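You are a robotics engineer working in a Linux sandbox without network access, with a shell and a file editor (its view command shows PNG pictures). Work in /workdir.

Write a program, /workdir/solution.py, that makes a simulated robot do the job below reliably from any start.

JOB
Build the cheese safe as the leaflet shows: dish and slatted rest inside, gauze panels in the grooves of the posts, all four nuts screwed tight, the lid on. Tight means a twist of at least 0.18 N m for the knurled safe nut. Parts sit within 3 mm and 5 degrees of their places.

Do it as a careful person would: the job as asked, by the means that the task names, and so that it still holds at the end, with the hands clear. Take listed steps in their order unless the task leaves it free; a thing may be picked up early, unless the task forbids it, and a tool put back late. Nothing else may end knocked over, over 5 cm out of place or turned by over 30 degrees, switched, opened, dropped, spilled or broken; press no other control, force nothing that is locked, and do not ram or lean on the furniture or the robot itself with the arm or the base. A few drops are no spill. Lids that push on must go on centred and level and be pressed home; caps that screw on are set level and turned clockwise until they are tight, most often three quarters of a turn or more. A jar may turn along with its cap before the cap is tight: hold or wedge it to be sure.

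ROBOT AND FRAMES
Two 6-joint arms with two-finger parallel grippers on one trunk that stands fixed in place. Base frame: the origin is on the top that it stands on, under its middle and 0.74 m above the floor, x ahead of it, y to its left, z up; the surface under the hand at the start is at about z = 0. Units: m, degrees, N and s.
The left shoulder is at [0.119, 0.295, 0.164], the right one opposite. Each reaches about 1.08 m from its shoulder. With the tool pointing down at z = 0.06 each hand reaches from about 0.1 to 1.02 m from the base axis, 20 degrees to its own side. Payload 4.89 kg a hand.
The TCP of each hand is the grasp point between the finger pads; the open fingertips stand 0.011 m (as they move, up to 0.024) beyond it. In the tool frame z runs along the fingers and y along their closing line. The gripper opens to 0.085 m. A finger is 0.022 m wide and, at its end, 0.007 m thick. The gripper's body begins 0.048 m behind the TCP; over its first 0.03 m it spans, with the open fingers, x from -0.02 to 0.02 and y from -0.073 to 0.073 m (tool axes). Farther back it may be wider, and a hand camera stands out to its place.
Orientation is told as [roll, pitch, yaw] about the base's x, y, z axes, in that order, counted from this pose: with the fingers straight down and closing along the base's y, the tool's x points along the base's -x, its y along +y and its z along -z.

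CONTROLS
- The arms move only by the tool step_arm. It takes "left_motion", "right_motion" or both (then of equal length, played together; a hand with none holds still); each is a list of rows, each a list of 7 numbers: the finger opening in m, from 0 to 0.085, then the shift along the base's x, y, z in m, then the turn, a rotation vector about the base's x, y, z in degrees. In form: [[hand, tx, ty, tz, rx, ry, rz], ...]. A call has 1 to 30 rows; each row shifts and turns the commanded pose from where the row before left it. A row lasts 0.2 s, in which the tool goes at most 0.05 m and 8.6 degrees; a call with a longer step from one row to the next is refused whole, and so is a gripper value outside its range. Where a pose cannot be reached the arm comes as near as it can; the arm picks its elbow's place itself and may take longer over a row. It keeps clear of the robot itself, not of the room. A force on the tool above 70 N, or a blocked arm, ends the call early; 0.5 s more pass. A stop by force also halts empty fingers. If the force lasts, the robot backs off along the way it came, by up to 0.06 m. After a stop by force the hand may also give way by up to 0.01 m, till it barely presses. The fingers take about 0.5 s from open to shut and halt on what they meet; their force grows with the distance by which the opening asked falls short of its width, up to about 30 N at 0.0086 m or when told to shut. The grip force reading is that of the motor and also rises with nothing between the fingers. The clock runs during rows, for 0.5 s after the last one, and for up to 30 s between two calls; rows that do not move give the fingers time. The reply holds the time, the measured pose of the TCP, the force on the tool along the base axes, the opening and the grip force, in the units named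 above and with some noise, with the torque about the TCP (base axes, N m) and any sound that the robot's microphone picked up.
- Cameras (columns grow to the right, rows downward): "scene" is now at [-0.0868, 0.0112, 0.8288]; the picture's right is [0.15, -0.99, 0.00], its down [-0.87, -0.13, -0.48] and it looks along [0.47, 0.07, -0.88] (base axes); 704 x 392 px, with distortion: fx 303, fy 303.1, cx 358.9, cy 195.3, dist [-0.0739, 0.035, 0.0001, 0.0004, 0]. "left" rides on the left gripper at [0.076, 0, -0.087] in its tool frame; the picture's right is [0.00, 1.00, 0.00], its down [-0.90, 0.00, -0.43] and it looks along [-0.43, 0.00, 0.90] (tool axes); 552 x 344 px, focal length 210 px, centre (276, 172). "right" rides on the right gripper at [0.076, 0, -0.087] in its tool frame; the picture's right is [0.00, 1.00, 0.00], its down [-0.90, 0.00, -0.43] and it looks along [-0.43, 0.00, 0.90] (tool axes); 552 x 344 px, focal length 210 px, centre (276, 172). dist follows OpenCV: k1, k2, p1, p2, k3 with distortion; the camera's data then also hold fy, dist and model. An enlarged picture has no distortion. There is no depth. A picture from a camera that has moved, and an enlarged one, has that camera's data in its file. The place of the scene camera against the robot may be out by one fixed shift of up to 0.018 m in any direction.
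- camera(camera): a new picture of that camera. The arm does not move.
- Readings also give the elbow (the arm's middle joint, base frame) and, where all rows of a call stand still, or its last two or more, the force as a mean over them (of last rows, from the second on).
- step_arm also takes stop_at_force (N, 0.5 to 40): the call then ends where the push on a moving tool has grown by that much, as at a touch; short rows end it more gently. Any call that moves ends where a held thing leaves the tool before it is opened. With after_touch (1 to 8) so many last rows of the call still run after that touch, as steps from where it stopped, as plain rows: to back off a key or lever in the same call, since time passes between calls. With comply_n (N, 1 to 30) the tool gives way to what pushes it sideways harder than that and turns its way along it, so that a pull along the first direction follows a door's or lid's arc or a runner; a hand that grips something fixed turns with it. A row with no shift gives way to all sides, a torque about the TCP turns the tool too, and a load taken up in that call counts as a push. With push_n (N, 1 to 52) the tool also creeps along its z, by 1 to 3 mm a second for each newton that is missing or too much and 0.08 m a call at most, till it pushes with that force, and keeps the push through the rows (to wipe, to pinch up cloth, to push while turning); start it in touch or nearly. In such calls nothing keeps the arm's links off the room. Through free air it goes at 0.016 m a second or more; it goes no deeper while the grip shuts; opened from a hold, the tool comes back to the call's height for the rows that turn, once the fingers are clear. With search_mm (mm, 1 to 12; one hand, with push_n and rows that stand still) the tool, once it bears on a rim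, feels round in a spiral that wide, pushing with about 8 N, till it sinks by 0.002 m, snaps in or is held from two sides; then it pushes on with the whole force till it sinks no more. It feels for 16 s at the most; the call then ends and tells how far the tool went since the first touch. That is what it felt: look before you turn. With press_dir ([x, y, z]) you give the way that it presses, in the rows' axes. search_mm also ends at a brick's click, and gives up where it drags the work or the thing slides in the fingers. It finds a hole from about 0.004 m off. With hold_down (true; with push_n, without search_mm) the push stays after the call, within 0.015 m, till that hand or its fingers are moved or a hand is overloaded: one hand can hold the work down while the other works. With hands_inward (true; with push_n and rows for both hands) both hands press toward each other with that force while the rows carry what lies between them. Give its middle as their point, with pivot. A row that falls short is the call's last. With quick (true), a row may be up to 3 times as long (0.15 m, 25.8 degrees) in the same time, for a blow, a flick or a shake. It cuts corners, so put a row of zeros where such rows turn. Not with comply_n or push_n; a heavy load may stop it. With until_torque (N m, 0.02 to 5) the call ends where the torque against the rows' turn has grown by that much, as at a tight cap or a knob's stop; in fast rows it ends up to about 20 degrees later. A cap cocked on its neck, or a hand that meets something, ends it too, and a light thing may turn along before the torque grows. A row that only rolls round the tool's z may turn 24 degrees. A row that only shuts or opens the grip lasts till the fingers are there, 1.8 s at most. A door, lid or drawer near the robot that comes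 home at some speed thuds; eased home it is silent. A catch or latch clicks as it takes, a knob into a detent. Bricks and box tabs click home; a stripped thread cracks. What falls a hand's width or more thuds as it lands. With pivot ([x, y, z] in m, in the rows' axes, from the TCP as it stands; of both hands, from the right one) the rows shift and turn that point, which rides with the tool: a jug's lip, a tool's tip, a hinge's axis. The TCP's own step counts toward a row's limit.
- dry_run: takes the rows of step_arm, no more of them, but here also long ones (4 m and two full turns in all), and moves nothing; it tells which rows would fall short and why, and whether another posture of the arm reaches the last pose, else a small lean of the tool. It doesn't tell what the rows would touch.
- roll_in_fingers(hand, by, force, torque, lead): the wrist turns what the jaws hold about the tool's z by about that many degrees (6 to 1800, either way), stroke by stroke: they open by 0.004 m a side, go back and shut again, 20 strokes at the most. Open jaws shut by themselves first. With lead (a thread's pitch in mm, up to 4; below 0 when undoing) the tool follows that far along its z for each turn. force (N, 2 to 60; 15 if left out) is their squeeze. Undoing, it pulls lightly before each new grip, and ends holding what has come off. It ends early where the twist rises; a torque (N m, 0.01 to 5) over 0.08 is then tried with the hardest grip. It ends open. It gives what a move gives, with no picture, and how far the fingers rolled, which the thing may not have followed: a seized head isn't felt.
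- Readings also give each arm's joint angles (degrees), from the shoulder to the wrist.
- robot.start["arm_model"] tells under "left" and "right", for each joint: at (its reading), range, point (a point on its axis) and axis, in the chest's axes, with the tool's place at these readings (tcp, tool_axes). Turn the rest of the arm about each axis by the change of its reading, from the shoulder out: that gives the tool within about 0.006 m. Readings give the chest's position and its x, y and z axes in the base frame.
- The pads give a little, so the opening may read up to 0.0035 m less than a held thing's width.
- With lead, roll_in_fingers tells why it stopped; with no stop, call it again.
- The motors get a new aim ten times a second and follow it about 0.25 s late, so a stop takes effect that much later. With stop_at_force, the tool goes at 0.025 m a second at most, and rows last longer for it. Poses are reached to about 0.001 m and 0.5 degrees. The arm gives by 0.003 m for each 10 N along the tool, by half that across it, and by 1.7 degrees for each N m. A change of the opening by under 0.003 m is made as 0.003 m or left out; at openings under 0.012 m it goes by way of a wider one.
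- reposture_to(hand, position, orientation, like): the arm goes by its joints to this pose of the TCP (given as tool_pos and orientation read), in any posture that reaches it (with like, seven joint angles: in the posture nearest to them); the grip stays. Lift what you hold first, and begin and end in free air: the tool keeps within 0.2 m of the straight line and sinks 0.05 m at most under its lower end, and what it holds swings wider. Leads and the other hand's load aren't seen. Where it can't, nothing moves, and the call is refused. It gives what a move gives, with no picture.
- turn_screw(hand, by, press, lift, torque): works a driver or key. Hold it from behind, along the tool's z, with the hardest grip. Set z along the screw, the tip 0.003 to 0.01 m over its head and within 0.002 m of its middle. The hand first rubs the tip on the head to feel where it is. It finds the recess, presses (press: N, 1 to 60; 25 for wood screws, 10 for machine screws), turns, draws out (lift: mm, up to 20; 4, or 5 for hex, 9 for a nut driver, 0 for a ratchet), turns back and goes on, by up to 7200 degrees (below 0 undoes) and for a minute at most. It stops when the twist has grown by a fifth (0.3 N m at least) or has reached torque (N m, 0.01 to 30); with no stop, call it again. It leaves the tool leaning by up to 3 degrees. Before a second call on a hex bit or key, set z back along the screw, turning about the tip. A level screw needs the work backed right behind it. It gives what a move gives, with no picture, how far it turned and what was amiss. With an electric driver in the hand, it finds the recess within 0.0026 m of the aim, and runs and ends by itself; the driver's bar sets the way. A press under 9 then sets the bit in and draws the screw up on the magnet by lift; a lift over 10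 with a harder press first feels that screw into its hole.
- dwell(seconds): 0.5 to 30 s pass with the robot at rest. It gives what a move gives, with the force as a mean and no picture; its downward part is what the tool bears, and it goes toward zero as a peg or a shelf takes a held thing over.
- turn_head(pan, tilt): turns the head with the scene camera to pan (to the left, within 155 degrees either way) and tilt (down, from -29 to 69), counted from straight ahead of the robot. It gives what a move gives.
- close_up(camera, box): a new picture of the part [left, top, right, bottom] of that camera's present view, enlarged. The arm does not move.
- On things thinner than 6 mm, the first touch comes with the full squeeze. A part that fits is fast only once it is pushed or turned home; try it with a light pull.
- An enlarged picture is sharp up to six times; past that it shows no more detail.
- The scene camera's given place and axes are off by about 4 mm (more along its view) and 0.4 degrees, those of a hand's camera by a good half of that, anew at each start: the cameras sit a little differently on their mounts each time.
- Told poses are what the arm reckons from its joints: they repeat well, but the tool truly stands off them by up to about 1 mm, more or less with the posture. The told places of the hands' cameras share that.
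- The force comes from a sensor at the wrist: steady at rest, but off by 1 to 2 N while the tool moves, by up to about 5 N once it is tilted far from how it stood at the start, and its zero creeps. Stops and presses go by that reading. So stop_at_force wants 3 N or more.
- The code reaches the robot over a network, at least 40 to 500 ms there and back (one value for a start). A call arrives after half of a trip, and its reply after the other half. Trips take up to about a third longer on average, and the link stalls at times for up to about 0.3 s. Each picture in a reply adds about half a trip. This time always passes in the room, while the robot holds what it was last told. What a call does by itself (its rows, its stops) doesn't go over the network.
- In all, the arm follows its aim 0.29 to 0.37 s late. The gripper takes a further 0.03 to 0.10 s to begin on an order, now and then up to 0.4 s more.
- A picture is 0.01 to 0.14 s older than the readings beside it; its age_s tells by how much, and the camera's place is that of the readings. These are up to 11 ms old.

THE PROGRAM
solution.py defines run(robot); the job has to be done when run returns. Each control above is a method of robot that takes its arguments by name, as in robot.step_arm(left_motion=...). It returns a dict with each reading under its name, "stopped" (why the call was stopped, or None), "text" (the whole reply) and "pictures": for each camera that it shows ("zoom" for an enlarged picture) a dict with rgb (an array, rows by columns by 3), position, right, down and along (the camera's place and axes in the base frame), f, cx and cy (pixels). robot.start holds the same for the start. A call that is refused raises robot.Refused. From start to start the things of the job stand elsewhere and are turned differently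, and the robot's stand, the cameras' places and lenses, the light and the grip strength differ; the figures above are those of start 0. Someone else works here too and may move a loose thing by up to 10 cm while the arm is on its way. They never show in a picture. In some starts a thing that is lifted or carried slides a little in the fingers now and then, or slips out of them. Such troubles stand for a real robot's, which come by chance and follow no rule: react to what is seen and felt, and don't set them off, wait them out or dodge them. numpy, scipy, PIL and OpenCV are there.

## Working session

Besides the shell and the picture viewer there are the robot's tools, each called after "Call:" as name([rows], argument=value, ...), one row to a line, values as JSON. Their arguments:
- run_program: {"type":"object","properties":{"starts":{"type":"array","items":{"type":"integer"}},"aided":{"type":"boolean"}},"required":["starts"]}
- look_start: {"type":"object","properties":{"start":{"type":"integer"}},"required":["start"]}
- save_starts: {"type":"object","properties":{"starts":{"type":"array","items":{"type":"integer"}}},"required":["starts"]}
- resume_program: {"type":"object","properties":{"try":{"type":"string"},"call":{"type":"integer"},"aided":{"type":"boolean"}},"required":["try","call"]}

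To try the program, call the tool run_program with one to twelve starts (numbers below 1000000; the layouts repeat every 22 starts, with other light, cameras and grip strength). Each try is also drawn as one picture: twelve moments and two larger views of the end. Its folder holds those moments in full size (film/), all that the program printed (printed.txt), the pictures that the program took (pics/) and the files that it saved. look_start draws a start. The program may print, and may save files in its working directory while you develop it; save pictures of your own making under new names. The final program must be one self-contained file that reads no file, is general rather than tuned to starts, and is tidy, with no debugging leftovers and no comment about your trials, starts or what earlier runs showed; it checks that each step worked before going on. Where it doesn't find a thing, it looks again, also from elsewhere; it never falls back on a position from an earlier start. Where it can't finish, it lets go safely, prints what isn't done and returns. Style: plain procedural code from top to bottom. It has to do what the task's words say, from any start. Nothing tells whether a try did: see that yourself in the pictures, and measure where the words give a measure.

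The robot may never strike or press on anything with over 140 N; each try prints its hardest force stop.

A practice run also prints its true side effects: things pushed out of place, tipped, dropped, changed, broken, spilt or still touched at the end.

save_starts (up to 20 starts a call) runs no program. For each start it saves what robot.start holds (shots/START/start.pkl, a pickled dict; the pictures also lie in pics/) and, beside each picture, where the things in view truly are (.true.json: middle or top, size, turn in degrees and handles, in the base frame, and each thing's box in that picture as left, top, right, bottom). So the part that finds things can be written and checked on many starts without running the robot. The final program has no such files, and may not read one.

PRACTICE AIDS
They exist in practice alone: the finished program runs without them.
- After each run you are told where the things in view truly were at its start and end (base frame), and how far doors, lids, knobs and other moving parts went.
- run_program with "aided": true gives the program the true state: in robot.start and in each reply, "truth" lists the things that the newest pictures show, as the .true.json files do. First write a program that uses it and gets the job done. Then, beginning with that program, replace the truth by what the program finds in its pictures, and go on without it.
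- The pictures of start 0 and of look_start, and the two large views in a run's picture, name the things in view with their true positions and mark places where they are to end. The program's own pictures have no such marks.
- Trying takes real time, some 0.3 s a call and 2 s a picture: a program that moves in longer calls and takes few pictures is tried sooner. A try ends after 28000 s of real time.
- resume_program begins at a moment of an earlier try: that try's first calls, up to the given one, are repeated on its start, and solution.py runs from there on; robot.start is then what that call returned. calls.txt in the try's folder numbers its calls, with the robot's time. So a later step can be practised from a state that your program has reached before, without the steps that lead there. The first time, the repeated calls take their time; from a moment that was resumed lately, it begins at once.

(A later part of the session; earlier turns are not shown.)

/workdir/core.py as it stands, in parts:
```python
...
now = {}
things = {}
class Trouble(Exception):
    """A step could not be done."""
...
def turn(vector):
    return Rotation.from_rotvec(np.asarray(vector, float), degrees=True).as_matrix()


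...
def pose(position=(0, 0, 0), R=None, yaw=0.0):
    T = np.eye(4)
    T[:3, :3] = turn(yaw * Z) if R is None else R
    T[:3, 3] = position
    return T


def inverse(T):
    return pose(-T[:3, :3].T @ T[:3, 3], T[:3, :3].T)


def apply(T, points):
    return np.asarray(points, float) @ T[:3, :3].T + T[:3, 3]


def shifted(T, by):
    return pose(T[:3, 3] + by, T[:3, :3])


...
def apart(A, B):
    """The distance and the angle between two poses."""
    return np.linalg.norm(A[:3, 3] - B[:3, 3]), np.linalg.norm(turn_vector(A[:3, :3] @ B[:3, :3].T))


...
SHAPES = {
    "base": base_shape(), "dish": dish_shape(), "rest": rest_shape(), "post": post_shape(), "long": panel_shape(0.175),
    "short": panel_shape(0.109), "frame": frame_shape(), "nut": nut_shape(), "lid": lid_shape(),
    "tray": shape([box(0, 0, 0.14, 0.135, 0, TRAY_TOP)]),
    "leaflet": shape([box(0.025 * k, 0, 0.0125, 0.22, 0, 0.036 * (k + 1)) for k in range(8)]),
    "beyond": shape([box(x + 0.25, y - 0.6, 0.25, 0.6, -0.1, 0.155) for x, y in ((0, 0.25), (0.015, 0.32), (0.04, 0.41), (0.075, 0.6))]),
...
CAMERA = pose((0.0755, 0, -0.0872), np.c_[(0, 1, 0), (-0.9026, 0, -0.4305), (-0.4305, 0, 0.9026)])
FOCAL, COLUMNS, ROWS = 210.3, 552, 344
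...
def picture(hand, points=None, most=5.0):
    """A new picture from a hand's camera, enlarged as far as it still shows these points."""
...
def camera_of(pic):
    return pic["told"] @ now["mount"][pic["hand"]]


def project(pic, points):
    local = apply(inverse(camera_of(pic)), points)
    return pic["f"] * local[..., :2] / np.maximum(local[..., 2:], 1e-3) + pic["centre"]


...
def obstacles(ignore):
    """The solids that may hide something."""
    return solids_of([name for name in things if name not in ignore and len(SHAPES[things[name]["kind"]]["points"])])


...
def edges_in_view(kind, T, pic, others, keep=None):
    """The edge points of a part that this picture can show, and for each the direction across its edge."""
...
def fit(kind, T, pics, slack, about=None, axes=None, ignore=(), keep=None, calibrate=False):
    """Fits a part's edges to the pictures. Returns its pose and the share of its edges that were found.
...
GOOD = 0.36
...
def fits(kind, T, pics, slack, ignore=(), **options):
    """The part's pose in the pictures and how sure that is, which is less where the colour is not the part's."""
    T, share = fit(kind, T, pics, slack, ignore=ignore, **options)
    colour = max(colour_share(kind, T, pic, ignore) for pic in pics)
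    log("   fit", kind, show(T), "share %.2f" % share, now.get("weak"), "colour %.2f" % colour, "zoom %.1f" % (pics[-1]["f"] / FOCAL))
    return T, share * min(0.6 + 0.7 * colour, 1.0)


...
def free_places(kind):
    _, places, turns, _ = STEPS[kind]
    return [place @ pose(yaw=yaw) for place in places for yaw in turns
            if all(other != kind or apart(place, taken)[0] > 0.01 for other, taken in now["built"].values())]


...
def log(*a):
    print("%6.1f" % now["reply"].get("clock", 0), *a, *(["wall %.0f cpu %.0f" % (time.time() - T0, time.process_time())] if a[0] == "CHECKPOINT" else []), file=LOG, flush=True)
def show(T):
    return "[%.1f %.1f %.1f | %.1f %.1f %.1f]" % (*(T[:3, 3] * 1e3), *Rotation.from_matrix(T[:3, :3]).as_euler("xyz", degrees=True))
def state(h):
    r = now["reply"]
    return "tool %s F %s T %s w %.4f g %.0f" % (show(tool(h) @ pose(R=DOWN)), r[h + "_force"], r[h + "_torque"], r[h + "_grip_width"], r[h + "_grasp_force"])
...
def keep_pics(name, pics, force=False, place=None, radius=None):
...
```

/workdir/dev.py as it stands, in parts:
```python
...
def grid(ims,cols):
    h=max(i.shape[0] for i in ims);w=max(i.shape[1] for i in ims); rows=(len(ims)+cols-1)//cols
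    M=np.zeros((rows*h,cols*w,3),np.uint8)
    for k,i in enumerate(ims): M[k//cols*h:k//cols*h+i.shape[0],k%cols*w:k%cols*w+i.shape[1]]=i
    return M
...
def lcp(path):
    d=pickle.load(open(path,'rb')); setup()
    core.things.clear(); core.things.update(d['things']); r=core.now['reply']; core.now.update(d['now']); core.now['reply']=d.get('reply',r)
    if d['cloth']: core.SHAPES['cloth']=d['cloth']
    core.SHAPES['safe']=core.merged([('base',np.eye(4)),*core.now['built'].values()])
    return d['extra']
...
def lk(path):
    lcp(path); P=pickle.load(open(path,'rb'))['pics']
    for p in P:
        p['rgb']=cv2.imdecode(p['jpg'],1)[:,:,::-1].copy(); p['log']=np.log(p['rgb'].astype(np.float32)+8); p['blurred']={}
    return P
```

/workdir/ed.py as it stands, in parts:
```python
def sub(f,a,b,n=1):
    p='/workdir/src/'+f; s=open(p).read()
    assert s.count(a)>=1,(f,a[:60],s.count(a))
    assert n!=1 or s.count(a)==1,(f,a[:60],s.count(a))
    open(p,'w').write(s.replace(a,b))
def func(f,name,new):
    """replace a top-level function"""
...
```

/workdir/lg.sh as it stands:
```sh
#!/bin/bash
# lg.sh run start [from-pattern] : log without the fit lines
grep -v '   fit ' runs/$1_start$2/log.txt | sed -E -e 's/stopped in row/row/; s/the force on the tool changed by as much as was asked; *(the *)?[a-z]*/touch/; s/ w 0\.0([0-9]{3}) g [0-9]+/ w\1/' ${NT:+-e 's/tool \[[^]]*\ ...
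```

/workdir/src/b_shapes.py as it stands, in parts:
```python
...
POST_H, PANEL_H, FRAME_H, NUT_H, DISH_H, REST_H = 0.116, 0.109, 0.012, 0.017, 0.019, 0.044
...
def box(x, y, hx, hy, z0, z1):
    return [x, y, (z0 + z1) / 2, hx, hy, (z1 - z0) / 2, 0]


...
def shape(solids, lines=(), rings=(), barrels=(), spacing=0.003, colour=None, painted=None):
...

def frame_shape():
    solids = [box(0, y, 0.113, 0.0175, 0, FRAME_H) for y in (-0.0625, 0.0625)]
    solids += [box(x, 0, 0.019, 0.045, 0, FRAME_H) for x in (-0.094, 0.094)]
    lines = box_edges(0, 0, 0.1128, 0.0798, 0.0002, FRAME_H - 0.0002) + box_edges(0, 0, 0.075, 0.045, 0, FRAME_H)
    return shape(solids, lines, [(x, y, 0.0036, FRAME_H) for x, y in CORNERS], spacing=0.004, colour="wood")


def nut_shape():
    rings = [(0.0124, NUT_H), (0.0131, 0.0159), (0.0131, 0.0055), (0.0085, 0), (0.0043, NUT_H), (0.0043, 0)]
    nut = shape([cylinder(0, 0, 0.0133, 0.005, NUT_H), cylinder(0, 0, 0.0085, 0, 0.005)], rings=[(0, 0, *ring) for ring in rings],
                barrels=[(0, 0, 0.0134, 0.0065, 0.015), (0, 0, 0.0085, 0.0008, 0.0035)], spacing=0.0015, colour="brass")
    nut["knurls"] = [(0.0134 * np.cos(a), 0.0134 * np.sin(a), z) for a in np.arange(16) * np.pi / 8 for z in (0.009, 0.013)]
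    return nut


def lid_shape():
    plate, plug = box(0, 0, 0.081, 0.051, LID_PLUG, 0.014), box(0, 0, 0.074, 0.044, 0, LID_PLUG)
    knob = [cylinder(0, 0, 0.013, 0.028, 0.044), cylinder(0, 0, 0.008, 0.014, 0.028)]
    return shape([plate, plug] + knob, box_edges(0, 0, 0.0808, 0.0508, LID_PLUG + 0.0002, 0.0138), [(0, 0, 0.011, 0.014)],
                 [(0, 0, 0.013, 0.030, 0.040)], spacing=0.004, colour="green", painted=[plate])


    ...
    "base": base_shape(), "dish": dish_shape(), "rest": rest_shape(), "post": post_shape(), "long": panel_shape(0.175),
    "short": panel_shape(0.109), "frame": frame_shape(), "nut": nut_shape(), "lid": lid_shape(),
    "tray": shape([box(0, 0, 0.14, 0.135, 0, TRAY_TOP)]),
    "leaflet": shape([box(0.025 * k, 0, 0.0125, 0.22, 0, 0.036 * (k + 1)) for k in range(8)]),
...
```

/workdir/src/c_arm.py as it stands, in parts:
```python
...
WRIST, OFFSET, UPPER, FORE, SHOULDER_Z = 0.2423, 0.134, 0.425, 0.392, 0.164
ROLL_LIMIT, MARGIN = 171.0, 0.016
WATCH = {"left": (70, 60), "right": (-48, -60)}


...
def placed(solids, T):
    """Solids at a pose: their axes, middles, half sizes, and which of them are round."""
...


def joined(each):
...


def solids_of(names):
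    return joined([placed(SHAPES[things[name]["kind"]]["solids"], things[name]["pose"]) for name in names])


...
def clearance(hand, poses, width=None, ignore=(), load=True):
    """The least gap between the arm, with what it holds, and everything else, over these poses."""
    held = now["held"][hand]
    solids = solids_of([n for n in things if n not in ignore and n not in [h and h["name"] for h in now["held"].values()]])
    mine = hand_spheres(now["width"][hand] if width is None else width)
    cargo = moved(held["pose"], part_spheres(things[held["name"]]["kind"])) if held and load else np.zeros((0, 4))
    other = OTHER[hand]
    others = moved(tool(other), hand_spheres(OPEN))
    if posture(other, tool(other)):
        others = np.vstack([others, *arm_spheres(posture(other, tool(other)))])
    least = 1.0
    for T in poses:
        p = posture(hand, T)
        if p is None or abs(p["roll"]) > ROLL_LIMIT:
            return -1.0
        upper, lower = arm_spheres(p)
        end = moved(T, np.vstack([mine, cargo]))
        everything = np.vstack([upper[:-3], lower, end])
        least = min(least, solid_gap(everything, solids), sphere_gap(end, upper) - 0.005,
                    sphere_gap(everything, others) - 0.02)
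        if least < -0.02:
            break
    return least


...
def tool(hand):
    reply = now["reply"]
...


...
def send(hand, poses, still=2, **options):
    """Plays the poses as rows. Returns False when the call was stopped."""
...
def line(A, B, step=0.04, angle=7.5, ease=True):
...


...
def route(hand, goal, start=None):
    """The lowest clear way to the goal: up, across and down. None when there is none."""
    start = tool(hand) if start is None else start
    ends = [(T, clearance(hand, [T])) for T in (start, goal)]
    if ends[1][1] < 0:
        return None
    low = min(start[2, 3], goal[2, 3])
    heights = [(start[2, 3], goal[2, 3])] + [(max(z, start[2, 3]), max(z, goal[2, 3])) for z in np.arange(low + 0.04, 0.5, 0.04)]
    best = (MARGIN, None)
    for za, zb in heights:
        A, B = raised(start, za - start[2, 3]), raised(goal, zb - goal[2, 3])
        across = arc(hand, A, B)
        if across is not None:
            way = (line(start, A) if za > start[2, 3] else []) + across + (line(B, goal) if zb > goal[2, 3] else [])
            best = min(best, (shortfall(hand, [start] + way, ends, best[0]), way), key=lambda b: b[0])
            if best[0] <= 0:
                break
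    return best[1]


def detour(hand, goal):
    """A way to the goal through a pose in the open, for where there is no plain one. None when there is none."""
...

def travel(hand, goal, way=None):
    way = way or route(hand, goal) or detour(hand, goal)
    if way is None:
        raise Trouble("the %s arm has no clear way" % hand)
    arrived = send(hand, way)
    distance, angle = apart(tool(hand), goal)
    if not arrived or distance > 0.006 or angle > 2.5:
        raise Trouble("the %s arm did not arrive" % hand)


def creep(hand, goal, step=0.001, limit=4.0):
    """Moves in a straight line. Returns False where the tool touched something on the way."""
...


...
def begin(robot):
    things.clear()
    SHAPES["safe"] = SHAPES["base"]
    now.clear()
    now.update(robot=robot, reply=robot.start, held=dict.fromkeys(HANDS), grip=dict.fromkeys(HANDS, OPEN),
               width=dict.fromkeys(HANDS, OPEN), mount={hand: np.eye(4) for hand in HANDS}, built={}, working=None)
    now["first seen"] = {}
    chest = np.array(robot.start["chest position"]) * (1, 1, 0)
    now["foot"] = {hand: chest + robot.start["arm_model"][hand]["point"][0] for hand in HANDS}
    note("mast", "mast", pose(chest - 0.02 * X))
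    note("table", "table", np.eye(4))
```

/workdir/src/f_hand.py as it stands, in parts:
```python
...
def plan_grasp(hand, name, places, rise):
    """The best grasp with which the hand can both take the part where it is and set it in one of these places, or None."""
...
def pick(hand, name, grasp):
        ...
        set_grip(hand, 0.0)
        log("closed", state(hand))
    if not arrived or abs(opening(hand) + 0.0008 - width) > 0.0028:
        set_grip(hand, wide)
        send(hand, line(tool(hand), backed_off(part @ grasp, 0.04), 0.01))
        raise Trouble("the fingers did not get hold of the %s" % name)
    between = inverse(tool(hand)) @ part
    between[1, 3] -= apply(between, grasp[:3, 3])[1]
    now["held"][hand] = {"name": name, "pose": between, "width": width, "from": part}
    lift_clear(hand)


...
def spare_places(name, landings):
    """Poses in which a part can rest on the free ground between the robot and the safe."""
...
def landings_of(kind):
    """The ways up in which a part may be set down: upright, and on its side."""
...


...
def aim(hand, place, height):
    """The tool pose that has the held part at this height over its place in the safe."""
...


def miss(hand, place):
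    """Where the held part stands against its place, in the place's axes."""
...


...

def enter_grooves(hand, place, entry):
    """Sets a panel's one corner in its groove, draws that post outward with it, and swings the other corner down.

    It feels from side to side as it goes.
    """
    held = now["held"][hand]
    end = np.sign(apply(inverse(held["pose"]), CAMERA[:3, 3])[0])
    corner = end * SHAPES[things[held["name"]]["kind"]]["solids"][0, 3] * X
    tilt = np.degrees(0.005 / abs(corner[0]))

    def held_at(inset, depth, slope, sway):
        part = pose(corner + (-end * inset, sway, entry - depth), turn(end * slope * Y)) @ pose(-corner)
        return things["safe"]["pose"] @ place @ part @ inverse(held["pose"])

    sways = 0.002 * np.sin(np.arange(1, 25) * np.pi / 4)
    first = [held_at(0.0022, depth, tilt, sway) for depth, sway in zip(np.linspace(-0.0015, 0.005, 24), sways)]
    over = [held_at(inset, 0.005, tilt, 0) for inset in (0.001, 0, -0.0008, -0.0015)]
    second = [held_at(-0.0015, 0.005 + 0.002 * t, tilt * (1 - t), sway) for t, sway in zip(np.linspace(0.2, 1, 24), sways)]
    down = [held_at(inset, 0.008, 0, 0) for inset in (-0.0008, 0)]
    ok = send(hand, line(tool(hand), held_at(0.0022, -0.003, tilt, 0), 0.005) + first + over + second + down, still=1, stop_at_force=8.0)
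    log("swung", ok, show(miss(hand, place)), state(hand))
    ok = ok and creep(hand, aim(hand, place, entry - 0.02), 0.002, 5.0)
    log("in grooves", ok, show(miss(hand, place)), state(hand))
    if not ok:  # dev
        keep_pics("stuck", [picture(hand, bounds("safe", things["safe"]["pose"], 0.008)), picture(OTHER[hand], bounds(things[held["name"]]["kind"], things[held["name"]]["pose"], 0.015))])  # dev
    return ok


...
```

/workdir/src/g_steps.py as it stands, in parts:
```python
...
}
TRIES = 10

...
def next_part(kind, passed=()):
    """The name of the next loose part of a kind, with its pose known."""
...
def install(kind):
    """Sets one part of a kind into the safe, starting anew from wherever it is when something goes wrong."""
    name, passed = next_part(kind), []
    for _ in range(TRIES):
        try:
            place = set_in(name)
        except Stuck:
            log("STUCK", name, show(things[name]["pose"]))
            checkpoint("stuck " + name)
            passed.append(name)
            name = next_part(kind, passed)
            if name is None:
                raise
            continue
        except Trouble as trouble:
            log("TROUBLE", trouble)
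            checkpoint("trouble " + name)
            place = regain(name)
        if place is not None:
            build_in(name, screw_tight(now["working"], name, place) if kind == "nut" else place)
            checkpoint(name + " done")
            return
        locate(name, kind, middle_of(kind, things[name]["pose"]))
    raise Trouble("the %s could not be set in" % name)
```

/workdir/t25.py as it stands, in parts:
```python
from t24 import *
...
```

View /workdir/v/a.png

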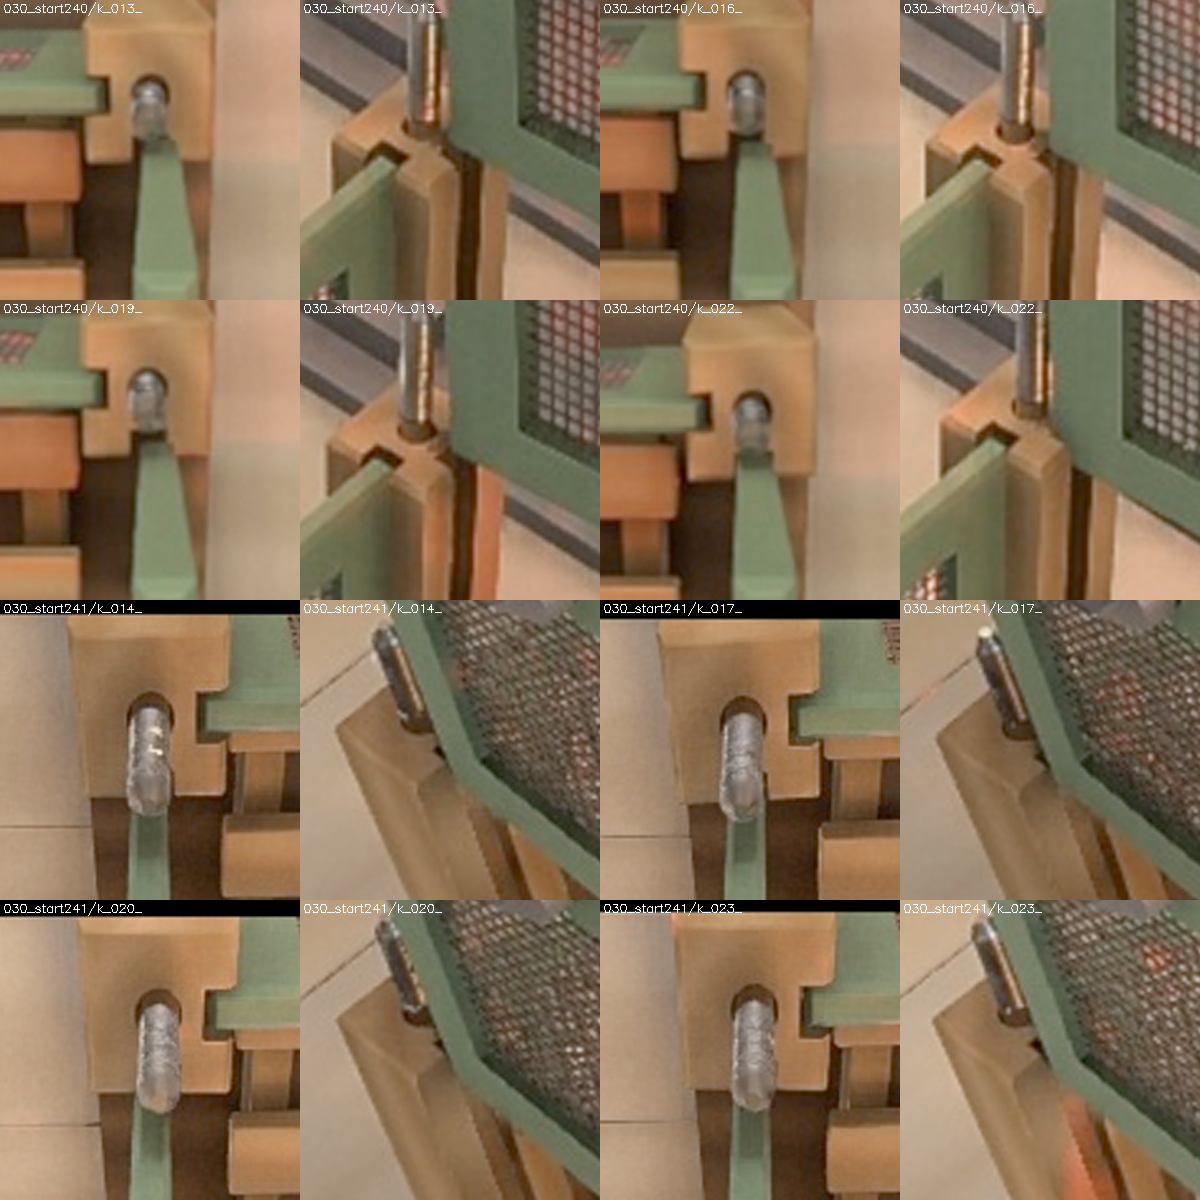

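```bash
cd /workdir && W=200 ./lg.sh 030 241 "SLIP short" | grep -v -E "side view|kept|CHECKPOINT|in grooves" | head -60; for s in 222 235 236; do W=200 ./lg.sh 030 $s | grep -B3 "swung False" | grep -v CHECK; done; ./lg.sh 030 241 | grep -B3 "swung False" | head -4;  ./lg.sh 030 240 | grep -B3 "swung False" | head -9
```

```text
 609.4 SLIP short 3 tool [254.0 399.3 161.3 | -0.2 -15.1 89.8] F [0.9, 0.2, -0.6] T [-0.01, 0.13, 0.04] w000 row 9 (left hand): the held thing left the tool;  None
 609.4 TROUBLE the short 3 slipped out of the fingers
 624.4 spots []
 624.4 option [254.8 409.0 117.9 | 180.0 0.2 90.4] 0.56 gap -0.2
 624.4 inspected short 3 2 [254.8 408.8 8.9 | -0.0 0.0 90.4] 0.59 hunt 0.46
 633.6 option [254.3 463.3 61.5 | -45.0 -89.9 135.0] 0.44 gap -2.1
 633.6 inspected short 3 2 [254.3 463.3 61.5 | -45.0 -89.9 135.0] 0.44 hunt 0.49
 633.6 plan short 3 cost 1.95 [9.0 -0.0 117.9 | 0.0 -28.0 180.0]
 648.1 at grasp short 3 True [0.1 -0.1 -0.0 | -0.1 0.1 -0.1] tool [254.4 346.1 70.9 | 0.2 62.2 -89.8] F [0.1, -0.3, 0.5] T [-0.05, -0.04, 0.08] w220
 649.3 closed tool [254.5 346.1 71.0 | -0.8 62.3 -90.7] F [0.5, -0.4, 0.8] T [-0.05, -0.04, 0.12] w060
 658.9 held short 3 [0.1 0.7 0.8 | -0.7 0.0 -0.2] 0.43 wide [1.0 0.8 -0.2 | -0.6 2.0 -0.4] 0.48 SLID
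 661.6 held short 3 [0.0 -0.0 0.4 | 0.0 0.1 -0.3] 0.49 wide [-0.2 0.0 0.6 | 0.0 0.3 -0.3] 0.48 
 661.6 lined up [0.6 1.1 124.7 | 0.4 -0.1 0.0] safe [410.1 -3.6 -0.3 | 0.1 0.1 90.5]
 676.1 STOP row 29 (left hand): touch [400.8 -99.1 245.3 | -0.1 -30.3 -0.4] F [0.2, 0.8, 2.4] T [-0.11, 0.16, -0.01] w060 
 676.1 swung False [1.3 -0.4 107.0 | -0.2 0.5 0.3] tool [400.8 -99.1 245.3 | -0.1 -30.3 -0.4] F [0.2, 0.8, 2.4] T [-0.11, 0.16, -0.01] w060
 680.0 held short 3 [-0.0 0.5 -0.1 | 0.0 0.0 -0.1] 0.51 wide [-0.2 0.5 0.1 | 0.0 0.2 -0.1] 0.49 
 682.8 held short 3 [0.6 0.1 0.2 | 0.1 -0.0 -0.1] 0.49 wide [-0.5 0.2 1.0 | 0.1 0.7 -0.1] 0.47 
 682.8 lined up [-0.9 1.1 124.6 | 0.0 0.5 0.3] safe [410.1 -3.5 -0.2 | 0.2 0.2 90.5]
 697.3 STOP row 29 (left hand): touch [401.3 -98.9 245.8 | -0.3 -29.9 -0.9] F [0.3, 0.8, 2.5] T [-0.06, 0.12, 0.03] w060 
 697.3 swung False [2.2 -0.3 106.8 | 0.0 0.1 -0.2] tool [401.3 -98.9 245.8 | -0.3 -29.9 -0.9] F [0.3, 0.8, 2.5] T [-0.06, 0.12, 0.03] w060
 701.2 held short 3 [-0.3 -0.4 -0.3 | 0.0 0.1 0.1] 0.50 wide [-0.8 -0.4 -0.0 | 0.0 0.4 0.0] 0.48 
 704.1 held short 3 [-0.1 -0.0 0.4 | -0.1 -0.0 -0.1] 0.54 wide [-0.2 -0.0 0.7 | -0.1 0.1 -0.1] 0.52 
 704.1 lined up [1.3 0.1 125.1 | -0.1 -0.4 -0.1] safe [410.2 -3.9 -0.2 | 0.1 0.3 90.5]
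 718.6 STOP row 29 (left hand): touch [401.8 -100.1 245.1 | -0.5 -30.4 -0.4] F [0.3, 1.0, 2.3] T [-0.12, 0.13, -0.01] w060 
 718.6 swung False [0.4 1.4 106.2 | 0.1 0.5 0.2] tool [401.8 -100.1 245.1 | -0.5 -30.4 -0.4] F [0.3, 1.0, 2.3] T [-0.12, 0.13, -0.01] w060
 722.5 held short 3 [-0.3 0.3 -0.2 | 0.0 -0.1 0.1] 0.49 wide [-0.3 0.3 -0.5 | 0.0 -0.3 0.1] 0.46 
 725.3 held short 3 [0.2 -0.4 0.3 | 0.0 0.1 -0.0] 0.52 wide [-0.0 -0.3 0.5 | 0.0 0.2 -0.1] 0.49 
 725.3 lined up [0.5 0.2 124.9 | 0.0 0.0 0.1] safe [409.9 -3.9 -0.2 | 0.2 0.2 90.5]
 739.7 STOP row 29 (left hand): touch [401.9 -99.2 245.0 | -0.5 -30.4 -0.4] F [-0.4, 0.9, 2.1] T [-0.12, 0.06, 0.01] w060 
 739.7 swung False [-0.1 0.4 106.4 | 0.1 0.6 0.2] tool [401.9 -99.2 245.0 | -0.5 -30.4 -0.4] F [-0.4, 0.9, 2.1] T [-0.12, 0.06, 0.01] w060
 743.6 held short 3 [-0.1 0.2 -0.2 | 0.0 -0.1 0.0] 0.51 wide [-0.0 0.2 -0.5 | 0.1 -0.4 0.1] 0.49 
 746.3 held short 3 [0.2 -0.0 0.2 | -0.0 0.0 -0.0] 0.52 wide [0.1 0.0 0.3 | -0.0 0.1 -0.0] 0.50 
 746.3 lined up [1.1 -0.3 124.7 | -0.1 -0.3 0.1] safe [410.0 -3.7 -0.5 | 0.2 0.2 90.5]
 760.7 STOP row 29 (left hand): touch [401.7 -99.7 245.1 | -0.6 -30.1 -0.5] F [-0.3, 0.8, 2.1] T [-0.11, 0.05, 0.0] w060 
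 760.7 swung False [0.8 1.1 106.7 | 0.2 0.4 -0.0] tool [401.7 -99.7 245.1 | -0.6 -30.1 -0.5] F [-0.3, 0.8, 2.1] T [-0.11, 0.05, 0.0] w060
 764.6 held short 3 [-0.2 0.1 -0.0 | -0.0 -0.0 -0.0] 0.51 wide [-0.4 0.1 0.1 | 0.0 -0.0 -0.0] 0.48 
 767.3 held short 3 [0.6 -0.2 0.1 | 0.0 0.1 0.0] 0.53 wide [0.7 -0.2 0.2 | 0.0 0.2 0.0] 0.52 
 767.3 lined up [0.9 0.3 124.7 | -0.3 -0.1 -0.0] safe [409.7 -3.7 -0.3 | 0.2 0.2 90.5]
 781.9 STOP row 29 (left hand): touch [401.9 -99.9 244.9 | -0.3 -30.4 -0.6] F [-0.2, 1.2, 1.8] T [-0.14, 0.06, -0.03] w060 
 781.9 swung False [0.1 0.9 106.1 | 0.0 0.6 0.0] tool [401.9 -99.9 244.9 | -0.3 -30.4 -0.6] F [-0.2, 1.2, 1.8] T [-0.14, 0.06, -0.03] w060
 784.4 TROUBLE the short 3 did not go in
 795.2 STOP row 7 (left hand): touch tool [253.2 345.5 86.2 | -2.5 60.0 -92.1] F [0.9, -0.2, -0.1] T [-0.03, -0.01, 0.18] w060 
 813.9 spots []
 813.9 option [363.2 393.7 19.3 | -86.0 7.7 82.6] 0.76 gap 1.1
 813.9 inspected short 3 2 [363.2 393.7 19.3 | -86.0 7.7 82.6] 0.76 hunt 0.65
 824.5 option [316.6 455.0 15.4 | -83.5 -5.4 172.1] 0.53 gap -0.6
 824.5 inspected short 3 2 [316.6 455.0 15.4 | -83.5 -5.4 172.1] 0.53 hunt 0.60
 846.6 spots []
 846.6 option [363.2 393.4 18.9 | -86.2 7.3 82.3] 0.69 gap 1.0
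 846.6 inspected short 3 2 [363.2 393.4 18.9 | -86.2 7.3 82.3] 0.69 hunt 0.64
 856.3 option [362.9 393.9 17.0 | -85.5 6.8 82.5] 0.65 gap -0.3
 856.3 inspected short 3 2 [362.9 393.9 17.0 | -85.5 6.8 82.5] 0.65 hunt 0.60
 869.9 TROUBLE no hand can take the short 3
 869.9 Traceback (most recent call last):
<run_path>.Trouble: no hand can take the short 3
 502.9 lined up [-0.7 -0.1 124.3 | 0.0 0.2 0.0] safe [411.7 146.9 -0.5 | -0.0 0.1 90.3]
 511.7 STOP row 28 (left hand): touch [348.8 154.8 251.7 | 0.3 -18.4 -90.1] F [1.8, -1.3, -0.2] T [0.01, 0.25, -0.07] w060 
 511.7 swung False [1.7 -0.7 113.9 | 0.1 -2.9 -0.5] tool [348.8 154.8 251.7 | 0.3 -18.4 -90.1] F [1.8, -1.3, -0.2] T [0.01, 0.25, -0.07] w060
 511.4 lined up [1.3 -0.2 125.1 | -0.2 -0.4 -0.1] safe [408.8 -46.6 -2.0 | -0.1 -0.1 89.7]
 520.7 STOP row 28 (left hand): touch [347.7 -37.8 249.9 | 1.2 -18.5 -90.6] F [-0.5, -0.6, 0.7] T [0.02, -0.02, 0.02] w059 
 520.7 swung False [-2.5 -1.4 111.8 | -0.2 3.3 -0.1] tool [347.7 -37.8 249.9 | 1.2 -18.5 -90.6] F [-0.5, -0.6, 0.7] T [0.02, -0.02, 0.02] w059
 529.3 lined up [-1.2 0.3 124.9 | 0.2 0.2 -0.3] safe [408.5 1.2 0.4 | -0.1 -0.0 91.9]
 543.4 STOP row 27 (left hand): touch [469.1 9.4 244.8 | 0.5 -16.3 -88.2] F [0.1, -0.5, -0.3] T [0.09, 0.05, -0.03] w060 
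 543.4 swung False [0.1 -0.1 107.1 | 0.3 -0.6 0.0] tool [469.1 9.4 244.8 | 0.5 -16.3 -88.2] F [0.1, -0.5, -0.3] T [0.09, 0.05, -0.03] w060
 503.8 lined up [-0.4 0.3 124.9 | -0.0 0.4 -0.2] safe [410.3 -4.3 -0.5 | -0.1 0.1 90.6]
 503.8 CHECKPOINT long 1 lined up call 285 wall 2690 cpu 50
 510.5 STOP row 24 (left hand): touch [473.1 5.4 261.5 | -0.2 -18.2 -89.2] F [-0.3, -1.7, 2.9] T [-0.26, 0.14, 0.07] w060 
 510.5 swung False [3.2 1.5 114.4 | -0.1 -3.6 0.3] tool [473.1 5.4 261.5 | -0.2 -18.2 -89.2] F [-0.3, -1.7, 2.9] T [-0.26, 0.14, 0.07] w060
 549.2 lined up [-0.7 -0.6 125.1 | -0.2 0.1 -0.3] safe [408.4 51.5 -0.8 | -0.0 0.1 90.4]
 549.2 CHECKPOINT long 0 lined up call 268 wall 2770 cpu 54
 565.3 STOP row 26 (left hand): touch [345.8 58.1 244.7 | 1.6 -16.2 -89.7] F [0.6, 0.1, 0.9] T [-0.25, 0.25, -0.02] w060 
 565.3 swung False [-1.6 0.1 107.4 | 0.4 -0.7 0.3] tool [345.8 58.1 244.7 | 1.6 -16.2 -89.7] F [0.6, 0.1, 0.9] T [-0.25, 0.25, -0.02] w060
--
 575.2 lined up [1.0 0.8 125.1 | 0.3 -0.3 -0.1] safe [408.4 51.5 -1.0 | -0.0 0.2 90.4]
 575.2 CHECKPOINT long 0 lined up call 283 wall 2958 cpu 56
 591.6 STOP row 27 (left hand): touch [346.3 58.0 244.0 | 1.3 -15.6 -89.6] F [1.1, 0.5, -0.8] T [-0.1, 0.17, -0.05] w060 
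 591.6 swung False [-1.2 -0.0 107.3 | 0.1 -0.8 0.3] tool [346.3 58.0 244.0 | 1.3 -15.6 -89.6] F [1.1, 0.5, -0.8] T [-0.1, 0.17, -0.05] w060
```

```bash
cd /workdir && cat > t27.py <<'EOF'
import sys,glob
from dev import *
from core import *
ims=[]
for f in sys.argv[1:]:
    P=lk(f); hand='left'; held=now['held'][hand]; name=held['name']; kind=things[name]['kind']; panel=things[name]['pose']; safe=things['safe']['pose']
    place=min(free_places(kind),key=lambda p:np.dot(apart(safe@p,panel),(1,1e-3)))
    end=np.sign(apply(inverse(held["pose"]), CAMERA[:3, 3])[0]); corner=end*SHAPES[kind]['solids'][0,3]*X
    pic=P[0]; mouth=apply(place,corner+end*0.0075*X+0.111*Z)
    post,s1=fit('safe',safe,[pic],(0.001,0.001,0.0003,0.01,0.01,0.01),about=apply(safe,mouth),ignore=['safe'],keep=lambda p:(np.abs(p-mouth)<(0.014,0.014,0.002)).all(1)); w1=now['weak']
    part,s2=fit(kind,panel,[pic],(0.0003,0.001,0.0003,0.01,0.01,0.01),axes=panel[:3,:3],ignore=[name],keep=lambda p:(np.abs(p-corner)<(0.001,0.004,0.04)).all(1)); w2=now['weak']
    print(f[5:],kind,'zoom %.1f'%(pic['f']/FOCAL),'post',np.round(apply(inverse(safe@place),apply(post,mouth))-apply(inverse(place),mouth),4)*1e3,'%.2f'%s1,w1,'| panel %.1f'%(1e3*apply(inverse(panel),apply(part,corner))[1]),'%.2f'%s2,w2,'| nominal %.1f'%(1e3*apply(inverse(safe@place),apply(panel,corner))[1]),'seen %.1f'%(1e3*apply(inverse(post@place),apply(part,corner))[1]))
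    c=apply(panel,corner); uv=project(pic,c); r=int(0.025*pic['f']/np.linalg.norm(camera_of(pic)[:3,3]-c)); s=300/(2*r)
    M=np.float32([[s,0,150-s*uv[0]],[0,s,150-s*uv[1]]])
    im=cv2.warpAffine(pic['rgb'][:,:,::-1].copy(),M,(300,300),flags=cv2.INTER_CUBIC); im=np.uint8(255*(im/255.)**0.7)
    for k,T,keep,ig in (('safe',post,lambda p:(np.abs(p-mouth)<(0.014,0.014,0.002)).all(1),'safe'),(kind,part,lambda p:(np.abs(p-corner)<(0.001,0.004,0.04)).all(1),name)):
        Q,_=edges_in_view(k,T,pic,obstacles([ig]),keep)
        for u in (project(pic,Q)-uv)*s+150: cv2.circle(im,(int(round(u[0])),int(round(u[1]))),1,(255,255,0) if k=='safe' else (0,0,255),-1)
    cv2.putText(im,f[-28:-9],(3,12),0,.4,(255,255,255)); ims.append(im)
cv2.imwrite('v/a.png',grid(ims,5))
EOF
python3 t27.py runs/030_start2*/k_*stuck*
```

```text
030_start222/k_003_stuck.pkl long zoom 1.5 post [-0.6 -0.  -0. ] 0.79 0.80 0.78 30 | panel -0.0 0.00 0.80 0.78 30 | nominal 0.1 seen 0.1
030_start235/k_003_stuck.pkl long zoom 1.5 post [ 0.7 -0.2 -0. ] 0.72 0.73 0.71 39 | panel -0.0 0.00 0.73 0.71 39 | nominal -1.5 seen -1.3
030_start236/k_005_stuck.pkl long zoom 1.5 post [ 0.2 -0.4  0. ] 0.71 0.72 0.70 40 | panel 0.0 0.00 0.72 0.70 40 | nominal -0.1 seen 0.3
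030_start240/k_003_stuck.pkl long zoom 1.5 post [0.1 0.8 0. ] 0.70 0.72 0.69 34 | panel 0.0 0.00 0.72 0.69 34 | nominal -0.4 seen -1.1
030_start240/k_006_stuck.pkl long zoom 1.5 post [0.3 0.5 0. ] 0.68 0.69 0.67 40 | panel -0.0 0.00 0.69 0.67 40 | nominal -0.5 seen -1.1
030_start240/k_013_stuck.pkl short zoom 1.7 post [-0.8  0.1 -0. ] 0.63 0.67 0.59 80 | panel 0.7 0.34 0.35 0.33 11 | nominal 0.2 seen 0.8
030_start240/k_016_stuck.pkl short zoom 1.7 post [-0.2 -0.3  0. ] 0.61 0.65 0.57 79 | panel 0.7 0.48 0.49 0.46 16 | nominal 0.6 seen 1.6
030_start240/k_019_stuck.pkl short zoom 1.7 post [-0.4  0.2  0. ] 0.64 0.69 0.60 79 | panel 0.9 0.50 0.52 0.48 17 | nominal 0.7 seen 1.5
030_start240/k_022_stuck.pkl short zoom 1.7 post [-0.6  0.4 -0. ] 0.53 0.61 0.46 80 | panel 0.4 0.75 0.75 0.74 14 | nominal 0.2 seen 0.2
030_start240/k_025_stuck.pkl short zoom 1.7 post [-0.3  0.2  0. ] 0.67 0.69 0.65 79 | panel 1.0 0.48 0.49 0.46 14 | nominal 0.4 seen 1.3
030_start240/k_028_stuck.pkl short zoom 1.7 post [-0.2  0.1  0. ] 0.65 0.70 0.61 79 | panel 0.9 0.48 0.49 0.47 17 | nominal 0.7 seen 1.5
030_start241/k_005_stuck.pkl long zoom 1.6 post [-1.1  0.1 -0. ] 0.81 0.82 0.80 30 | panel 0.0 0.00 0.82 0.80 30 | nominal 1.1 seen 1.0
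030_start241/k_014_stuck.pkl short zoom 1.6 post [ 0.1 -0.4 -0. ] 0.80 0.81 0.79 64 | panel -0.1 0.90 0.90 0.90 13 | nominal -0.1 seen 0.2
030_start241/k_017_stuck.pkl short zoom 1.6 post [-0.4  0.3 -0. ] 0.39 0.49 0.31 78 | panel 0.6 0.72 0.73 0.72 16 | nominal -0.5 seen -0.2
030_start241/k_020_stuck.pkl short zoom 1.6 post [-0.  0. -0.] 0.79 0.82 0.77 60 | panel -0.4 0.82 0.82 0.82 12 | nominal 1.6 seen 1.1
030_start241/k_023_stuck.pkl short zoom 1.6 post [-0.  -0.3 -0. ] 0.71 0.72 0.71 63 | panel -0.3 0.85 0.85 0.85 16 | nominal 0.6 seen 0.6
030_start241/k_026_stuck.pkl short zoom 1.6 post [-0.6 -0.2  0. ] 0.52 0.57 0.47 74 | panel -0.0 0.92 0.92 0.92 12 | nominal 1.0 seen 1.2
030_start241/k_029_stuck.pkl short zoom 1.6 post [-0. -0. -0.] 0.69 0.70 0.69 62 | panel -0.1 0.93 0.93 0.93 13 | nominal 0.9 seen 0.9
```

View /workdir/v/a.png

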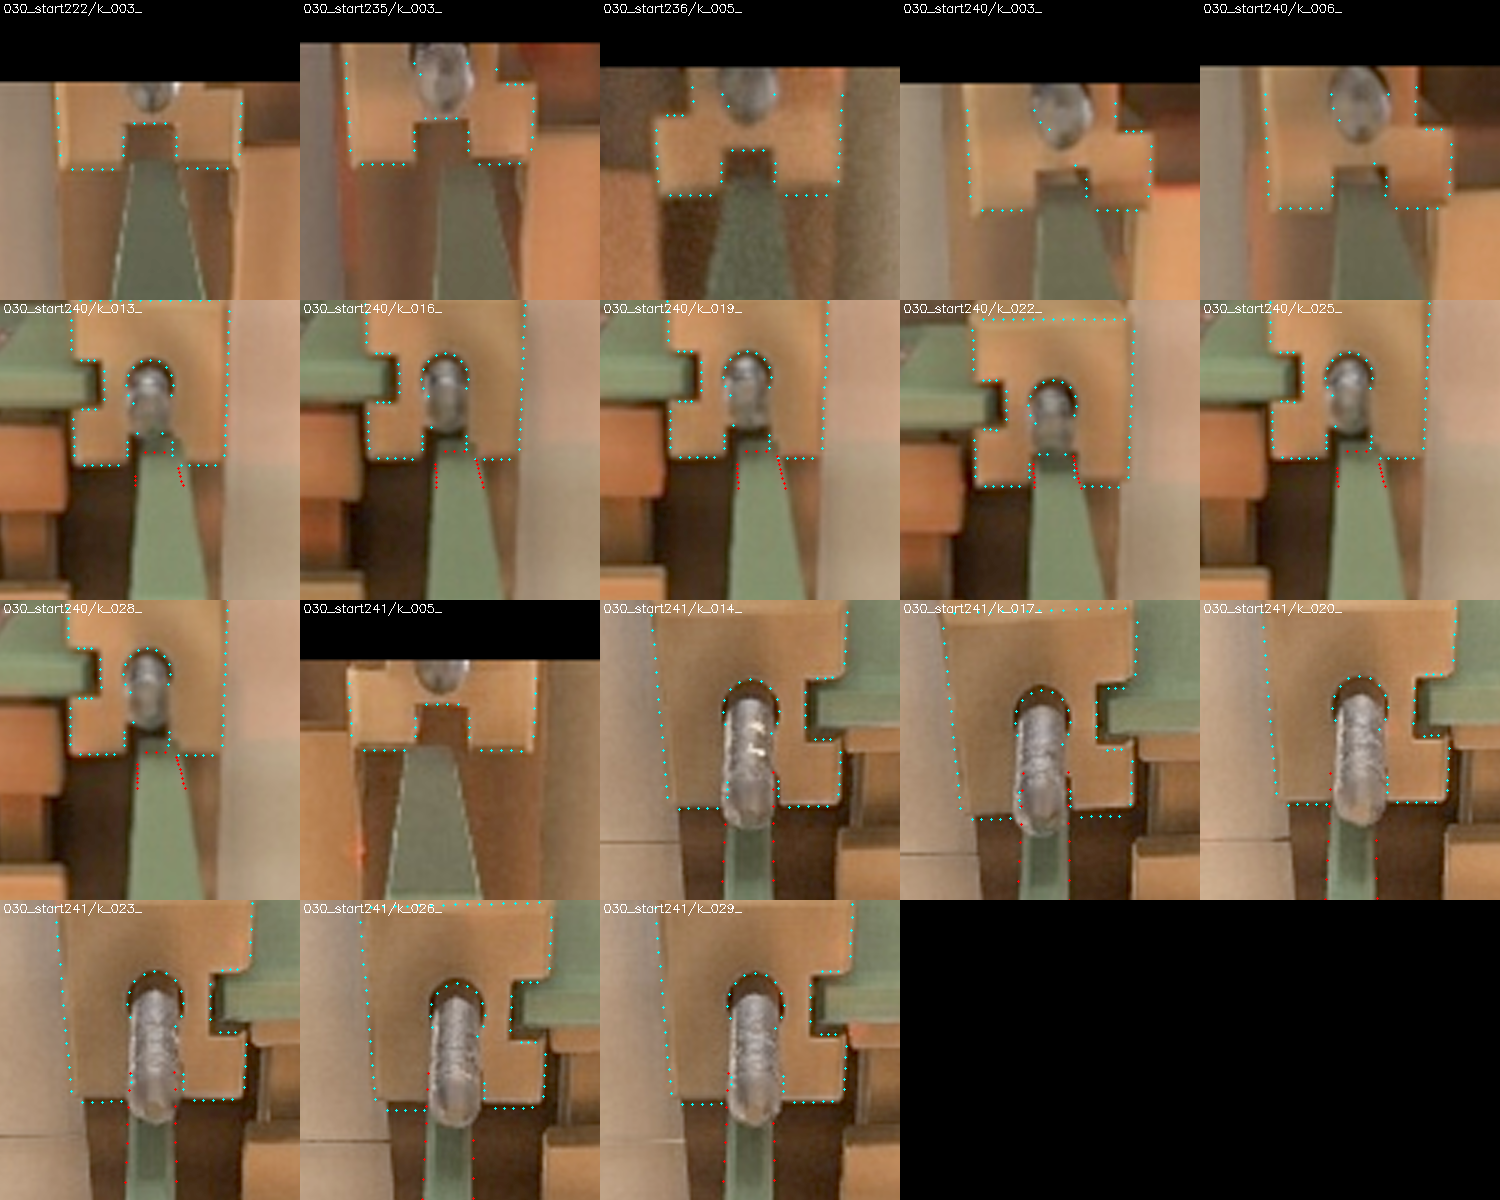

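```bash
cd /workdir && cat > /tmp/e2.py <<'EOF'
from ed import *
sub('b_shapes.py','''def frame_shape():''','''def stile_shape():
    """The end of a panel, from its lower corner; the panel lies along -x."""
    lines = [((0, y, z), (0, y, z + 0.03)) for y in (-0.003, 0.003) for z in (0.002, 0.032)]
    lines += [((-0.0005, -0.004, 0.0005), (-0.0005, 0.004, 0.0005))]
    return shape([box(-0.008, 0, 0.008, 0.003, 0, PANEL_H)], lines, spacing=0.0008)


def frame_shape():''')
sub('b_shapes.py','''"nut": nut_shape(), "lid": lid_shape(),
''','''"nut": nut_shape(), "lid": lid_shape(), "stile": stile_shape(),
''')
func('f_hand.py','enter_grooves','''
def sight_corner(hand, place, corner, entry):
    """Corrects where the held panel is thought to be, from one close picture of its corner and of the post under it."""
    held, safe = now["held"][hand], things["safe"]["pose"]
    end, mouth = np.sign(corner[0]), apply(place, corner + np.sign(corner[0]) * 0.0075 * X + entry * Z)
    stile = things[held["name"]]["pose"] @ pose(corner, yaw=90 - 90 * end)
    pic = picture(hand, apply(safe, mouth + 0.02 * np.array(list(itertools.product((-1, 1), (-1, 1), (0, 1))))))
    post, post_share = fit("safe", safe, [pic], (0.001, 0.001, 0.0002, 0.01, 0.01, 0.01), ignore=["safe"],
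                           keep=lambda points: (np.abs(points - mouth) < (0.014, 0.014, 0.002)).all(1))
    seen, share = fit("stile", stile, [pic], (0.0015, 0.001, 0.0002, 0.2, 0.01, 0.01), stile[:3, 3], stile[:3, :3], [held["name"]])
    error = (seen - stile)[:3, 3] * (share > GOOD) - (post - safe)[:3, 3] * (post_share > GOOD)
    log("corner", np.round(1e3 * (seen - stile)[:3, 3] @ (safe @ place)[:3, :3], 1), "%.2f" % share, "post", np.round(1e3 * (post - safe)[:3, 3] @ (safe @ place)[:3, :3], 1), "%.2f" % post_share, "end", end)
    keep_pics("stuck", [pic])  # dev
    things[held["name"]]["pose"] = shifted(things[held["name"]]["pose"], error * (1, 1, 0))
    held["pose"] = inverse(tool(hand)) @ things[held["name"]]["pose"]


def enter_grooves(hand, place, entry):
    """Sets a panel's one corner in its groove, draws that post outward with it, and swings the other corner down.

    Each corner feels from side to side as it goes; after a miss, the second one tries to one side.
    """
    held = now["held"][hand]
    end = np.sign(apply(inverse(held["pose"]), CAMERA[:3, 3])[0])
    corner = end * SHAPES[things[held["name"]]["kind"]]["solids"][0, 3] * X
    tilt = np.degrees(0.0035 / abs(corner[0]))

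    def held_at(inset, depth, slope, near=0.0, far=0.0):
        R = turn(np.degrees((near - far) / (2 * corner[0])) * Z) @ turn(end * slope * Y)
        part = pose(corner + (-end * inset, near, entry - depth), R) @ pose(-corner)
        return things["safe"]["pose"] @ place @ part @ inverse(held["pose"])

    send(hand, line(tool(hand), held_at(0.002, -0.004, tilt), 0.005))
    sight_corner(hand, place, corner, entry)
    sways = np.sin(np.arange(1, 25) * np.pi / 4)
    first = [held_at(0.002, depth, tilt, 0.0017 * sway) for depth, sway in zip(np.linspace(-0.002, 0.0045, 24), sways)]
    over = [held_at(inset, 0.005, tilt) for inset in (0.001, 0, -0.001, -0.0017)]
    if not send(hand, first + over, still=0, stop_at_force=8.0):
        log("first corner False", show(miss(hand, place)), state(hand))
        return False
    aside = (0, 0.0015, -0.0015, 0.0028, -0.0028, 0)[held["misses"]]
    held["misses"] += 1
    second = [held_at(-0.0017, 0.005 + 0.001 * t, tilt * (1 - t), 0, aside + 0.002 * sway) for t, sway in zip(np.linspace(0.05, 0.85, 24), sways)]
    down = [held_at(-0.0008, 0.007, 0), held_at(0, 0.008, 0)]
    ok = send(hand, second + down, still=1, stop_at_force=8.0)
    log("swung", ok, show(miss(hand, place)), state(hand))
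    ok = ok and creep(hand, aim(hand, place, entry - 0.02), 0.002, 5.0)
    log("in grooves", ok, show(miss(hand, place)), state(hand))
    return ok
''')
sub('f_hand.py','"width": width, "from": part}','"width": width, "from": part, "misses": 0}')
# leeway
sub('c_arm.py','''def solids_of(names):
    return joined([placed(SHAPES[things[name]["kind"]]["solids"], things[name]["pose"]) for name in names])
''','''def solids_of(names, leeway=0.0):
    """The solids of these things; those that may be brushed are made smaller by the leeway."""
    parts = [(things[name]["kind"], things[name]["pose"]) for name in names]
    return joined([placed(SHAPES[kind]["solids"] - (kind in BRUSHED) * leeway * np.array([0, 0, 0, 1, 1, 1, 0]), T) for kind, T in parts])
''')
sub('c_arm.py','''ROLL_LIMIT, MARGIN = 171.0, 0.016
''','''ROLL_LIMIT, MARGIN = 171.0, 0.016
BRUSHED, LEEWAYS = ("post", "long", "short", "mast", "cloth"), (0.0, 0.004, 0.009)
''')
sub('c_arm.py','''    solids = solids_of([n for n in things if n not in ignore and n not in [h and h["name"] for h in now["held"].values()]])
''','''    solids = solids_of([n for n in things if n not in [*ignore, *(h and h["name"] for h in now["held"].values())]], now["leeway"])
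''')
sub('c_arm.py','''    ends = [(T, clearance(hand, [T])) for T in (start, goal)]
    if ends[1][1] < 0:
        return None
''','''    if clearance(hand, [goal]) < 0:
        return None
    ends = [(T, clearance(hand, [T]) - now["leeway"]) for T in (start, goal)]
''')
sub('c_arm.py','''    way = way or route(hand, goal) or detour(hand, goal)
    if way is None:
        raise Trouble("the %s arm has no clear way" % hand)
''','''    way = way or route(hand, goal) or detour(hand, goal)
    while way is None:
        if not give_leeway():
            raise Trouble("the %s arm has no clear way" % hand)
        way = route(hand, goal) or detour(hand, goal)
''')
sub('c_arm.py','''def travel(hand, goal, way=None):''','''def give_leeway():
    """Lets the arms pass closer to things from now on. Returns False when they may come no closer."""
    before, now["leeway"] = now["leeway"], min((leeway for leeway in LEEWAYS if leeway > now["leeway"]), default=LEEWAYS[-1])
    log("LEEWAY", now["leeway"])
    return now["leeway"] > before


def travel(hand, goal, way=None):''')
sub('c_arm.py','built={}, working=None)','built={}, working=None, leeway=0.0)')
sub('g_steps.py','''    name, passed = next_part(kind), []
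''','''    now["leeway"] = 0.0
    name, passed = next_part(kind), []
''')
sub('g_steps.py','''            name = next_part(kind, passed)
            if name is None:
                raise
            continue
''','''            name = next_part(kind, passed)
            if name is None:
                if not give_leeway():
                    raise
                name, passed = passed[0], []
            continue
''')
sub('g_steps.py','TRIES = 10','TRIES = 12')
EOF
python3 /tmp/e2.py && sed -i 's/core.things.clear(); core.things.update(d\[.things.\]); r=core.now/core.things.clear(); core.things.update(d["things"]); r=core.now/' dev.py && ./build.sh src/z_run.py && python3 t25.py | tail -1 && cat > t28.py <<'EOF'
from t24 import *
import time
class R:
    def dry_run(s,**k): return {'text':'ok'}
for cp,name,rm in (('runs/034_start232/cp_221.pkl','post 4',('post 5','post 6','post 7')),('runs/034_start224/cp_347.pkl','post 5',('post 6','post 7'))):
  for lw in LEEWAYS:
    lcp(cp); now['robot']=R(); now['leeway']=lw
    for n in rm: things.pop(n)
    t=time.time()
    places=[things['safe']['pose']@p for p in free_places('post')]
    print(cp,lw,[plan_grasp('left',name,P,r) is not None for P,r in ((places,.174),*[(spare_places(name,l),.04) for l in landings_of('post')])],time.time()-t)
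lcp('runs/034_start232/cp_378.pkl'); hand='left'; places=free_places('post'); goal=aim(hand,places[1],.17)
for now['leeway'] in LEEWAYS: print(route(hand,goal) is not None, detour(hand,goal) is not None)
EOF
python3 t28.py
```

```text
True True
runs/034_start232/cp_221.pkl 0.0 [False, False, False] 1.1281042098999023
runs/034_start232/cp_221.pkl 0.004 [False, False, False] 0.9122793674468994
 381.4 plan post 4 cost 2.27 [-14.8 0.0 113.6 | 0.0 -52.0 0.0]
 381.4 plan post 4 cost 1.99 [-14.8 0.0 113.6 | 0.0 -52.0 0.0]
 381.4 plan post 4 cost 2.12 [-14.8 0.0 113.6 | 0.0 -52.0 0.0]
runs/034_start232/cp_221.pkl 0.009 [True, True, True] 1.1858696937561035
runs/034_start224/cp_347.pkl 0.0 [False, False, False] 0.8014185428619385
 644.3 plan post 5 cost 1.72 [-0.0 -17.6 95.6 | 180.0 70.0 90.0]
runs/034_start224/cp_347.pkl 0.004 [False, False, True] 1.068589210510254
 644.3 plan post 5 cost 4.75 [-21.5 0.0 68.0 | 0.0 -65.0 0.0]
 644.3 plan post 5 cost 1.09 [-0.0 -18.7 100.4 | 180.0 85.0 90.0]
runs/034_start224/cp_347.pkl 0.009 [False, True, True] 1.2132699489593506
False False
True True
True True
```

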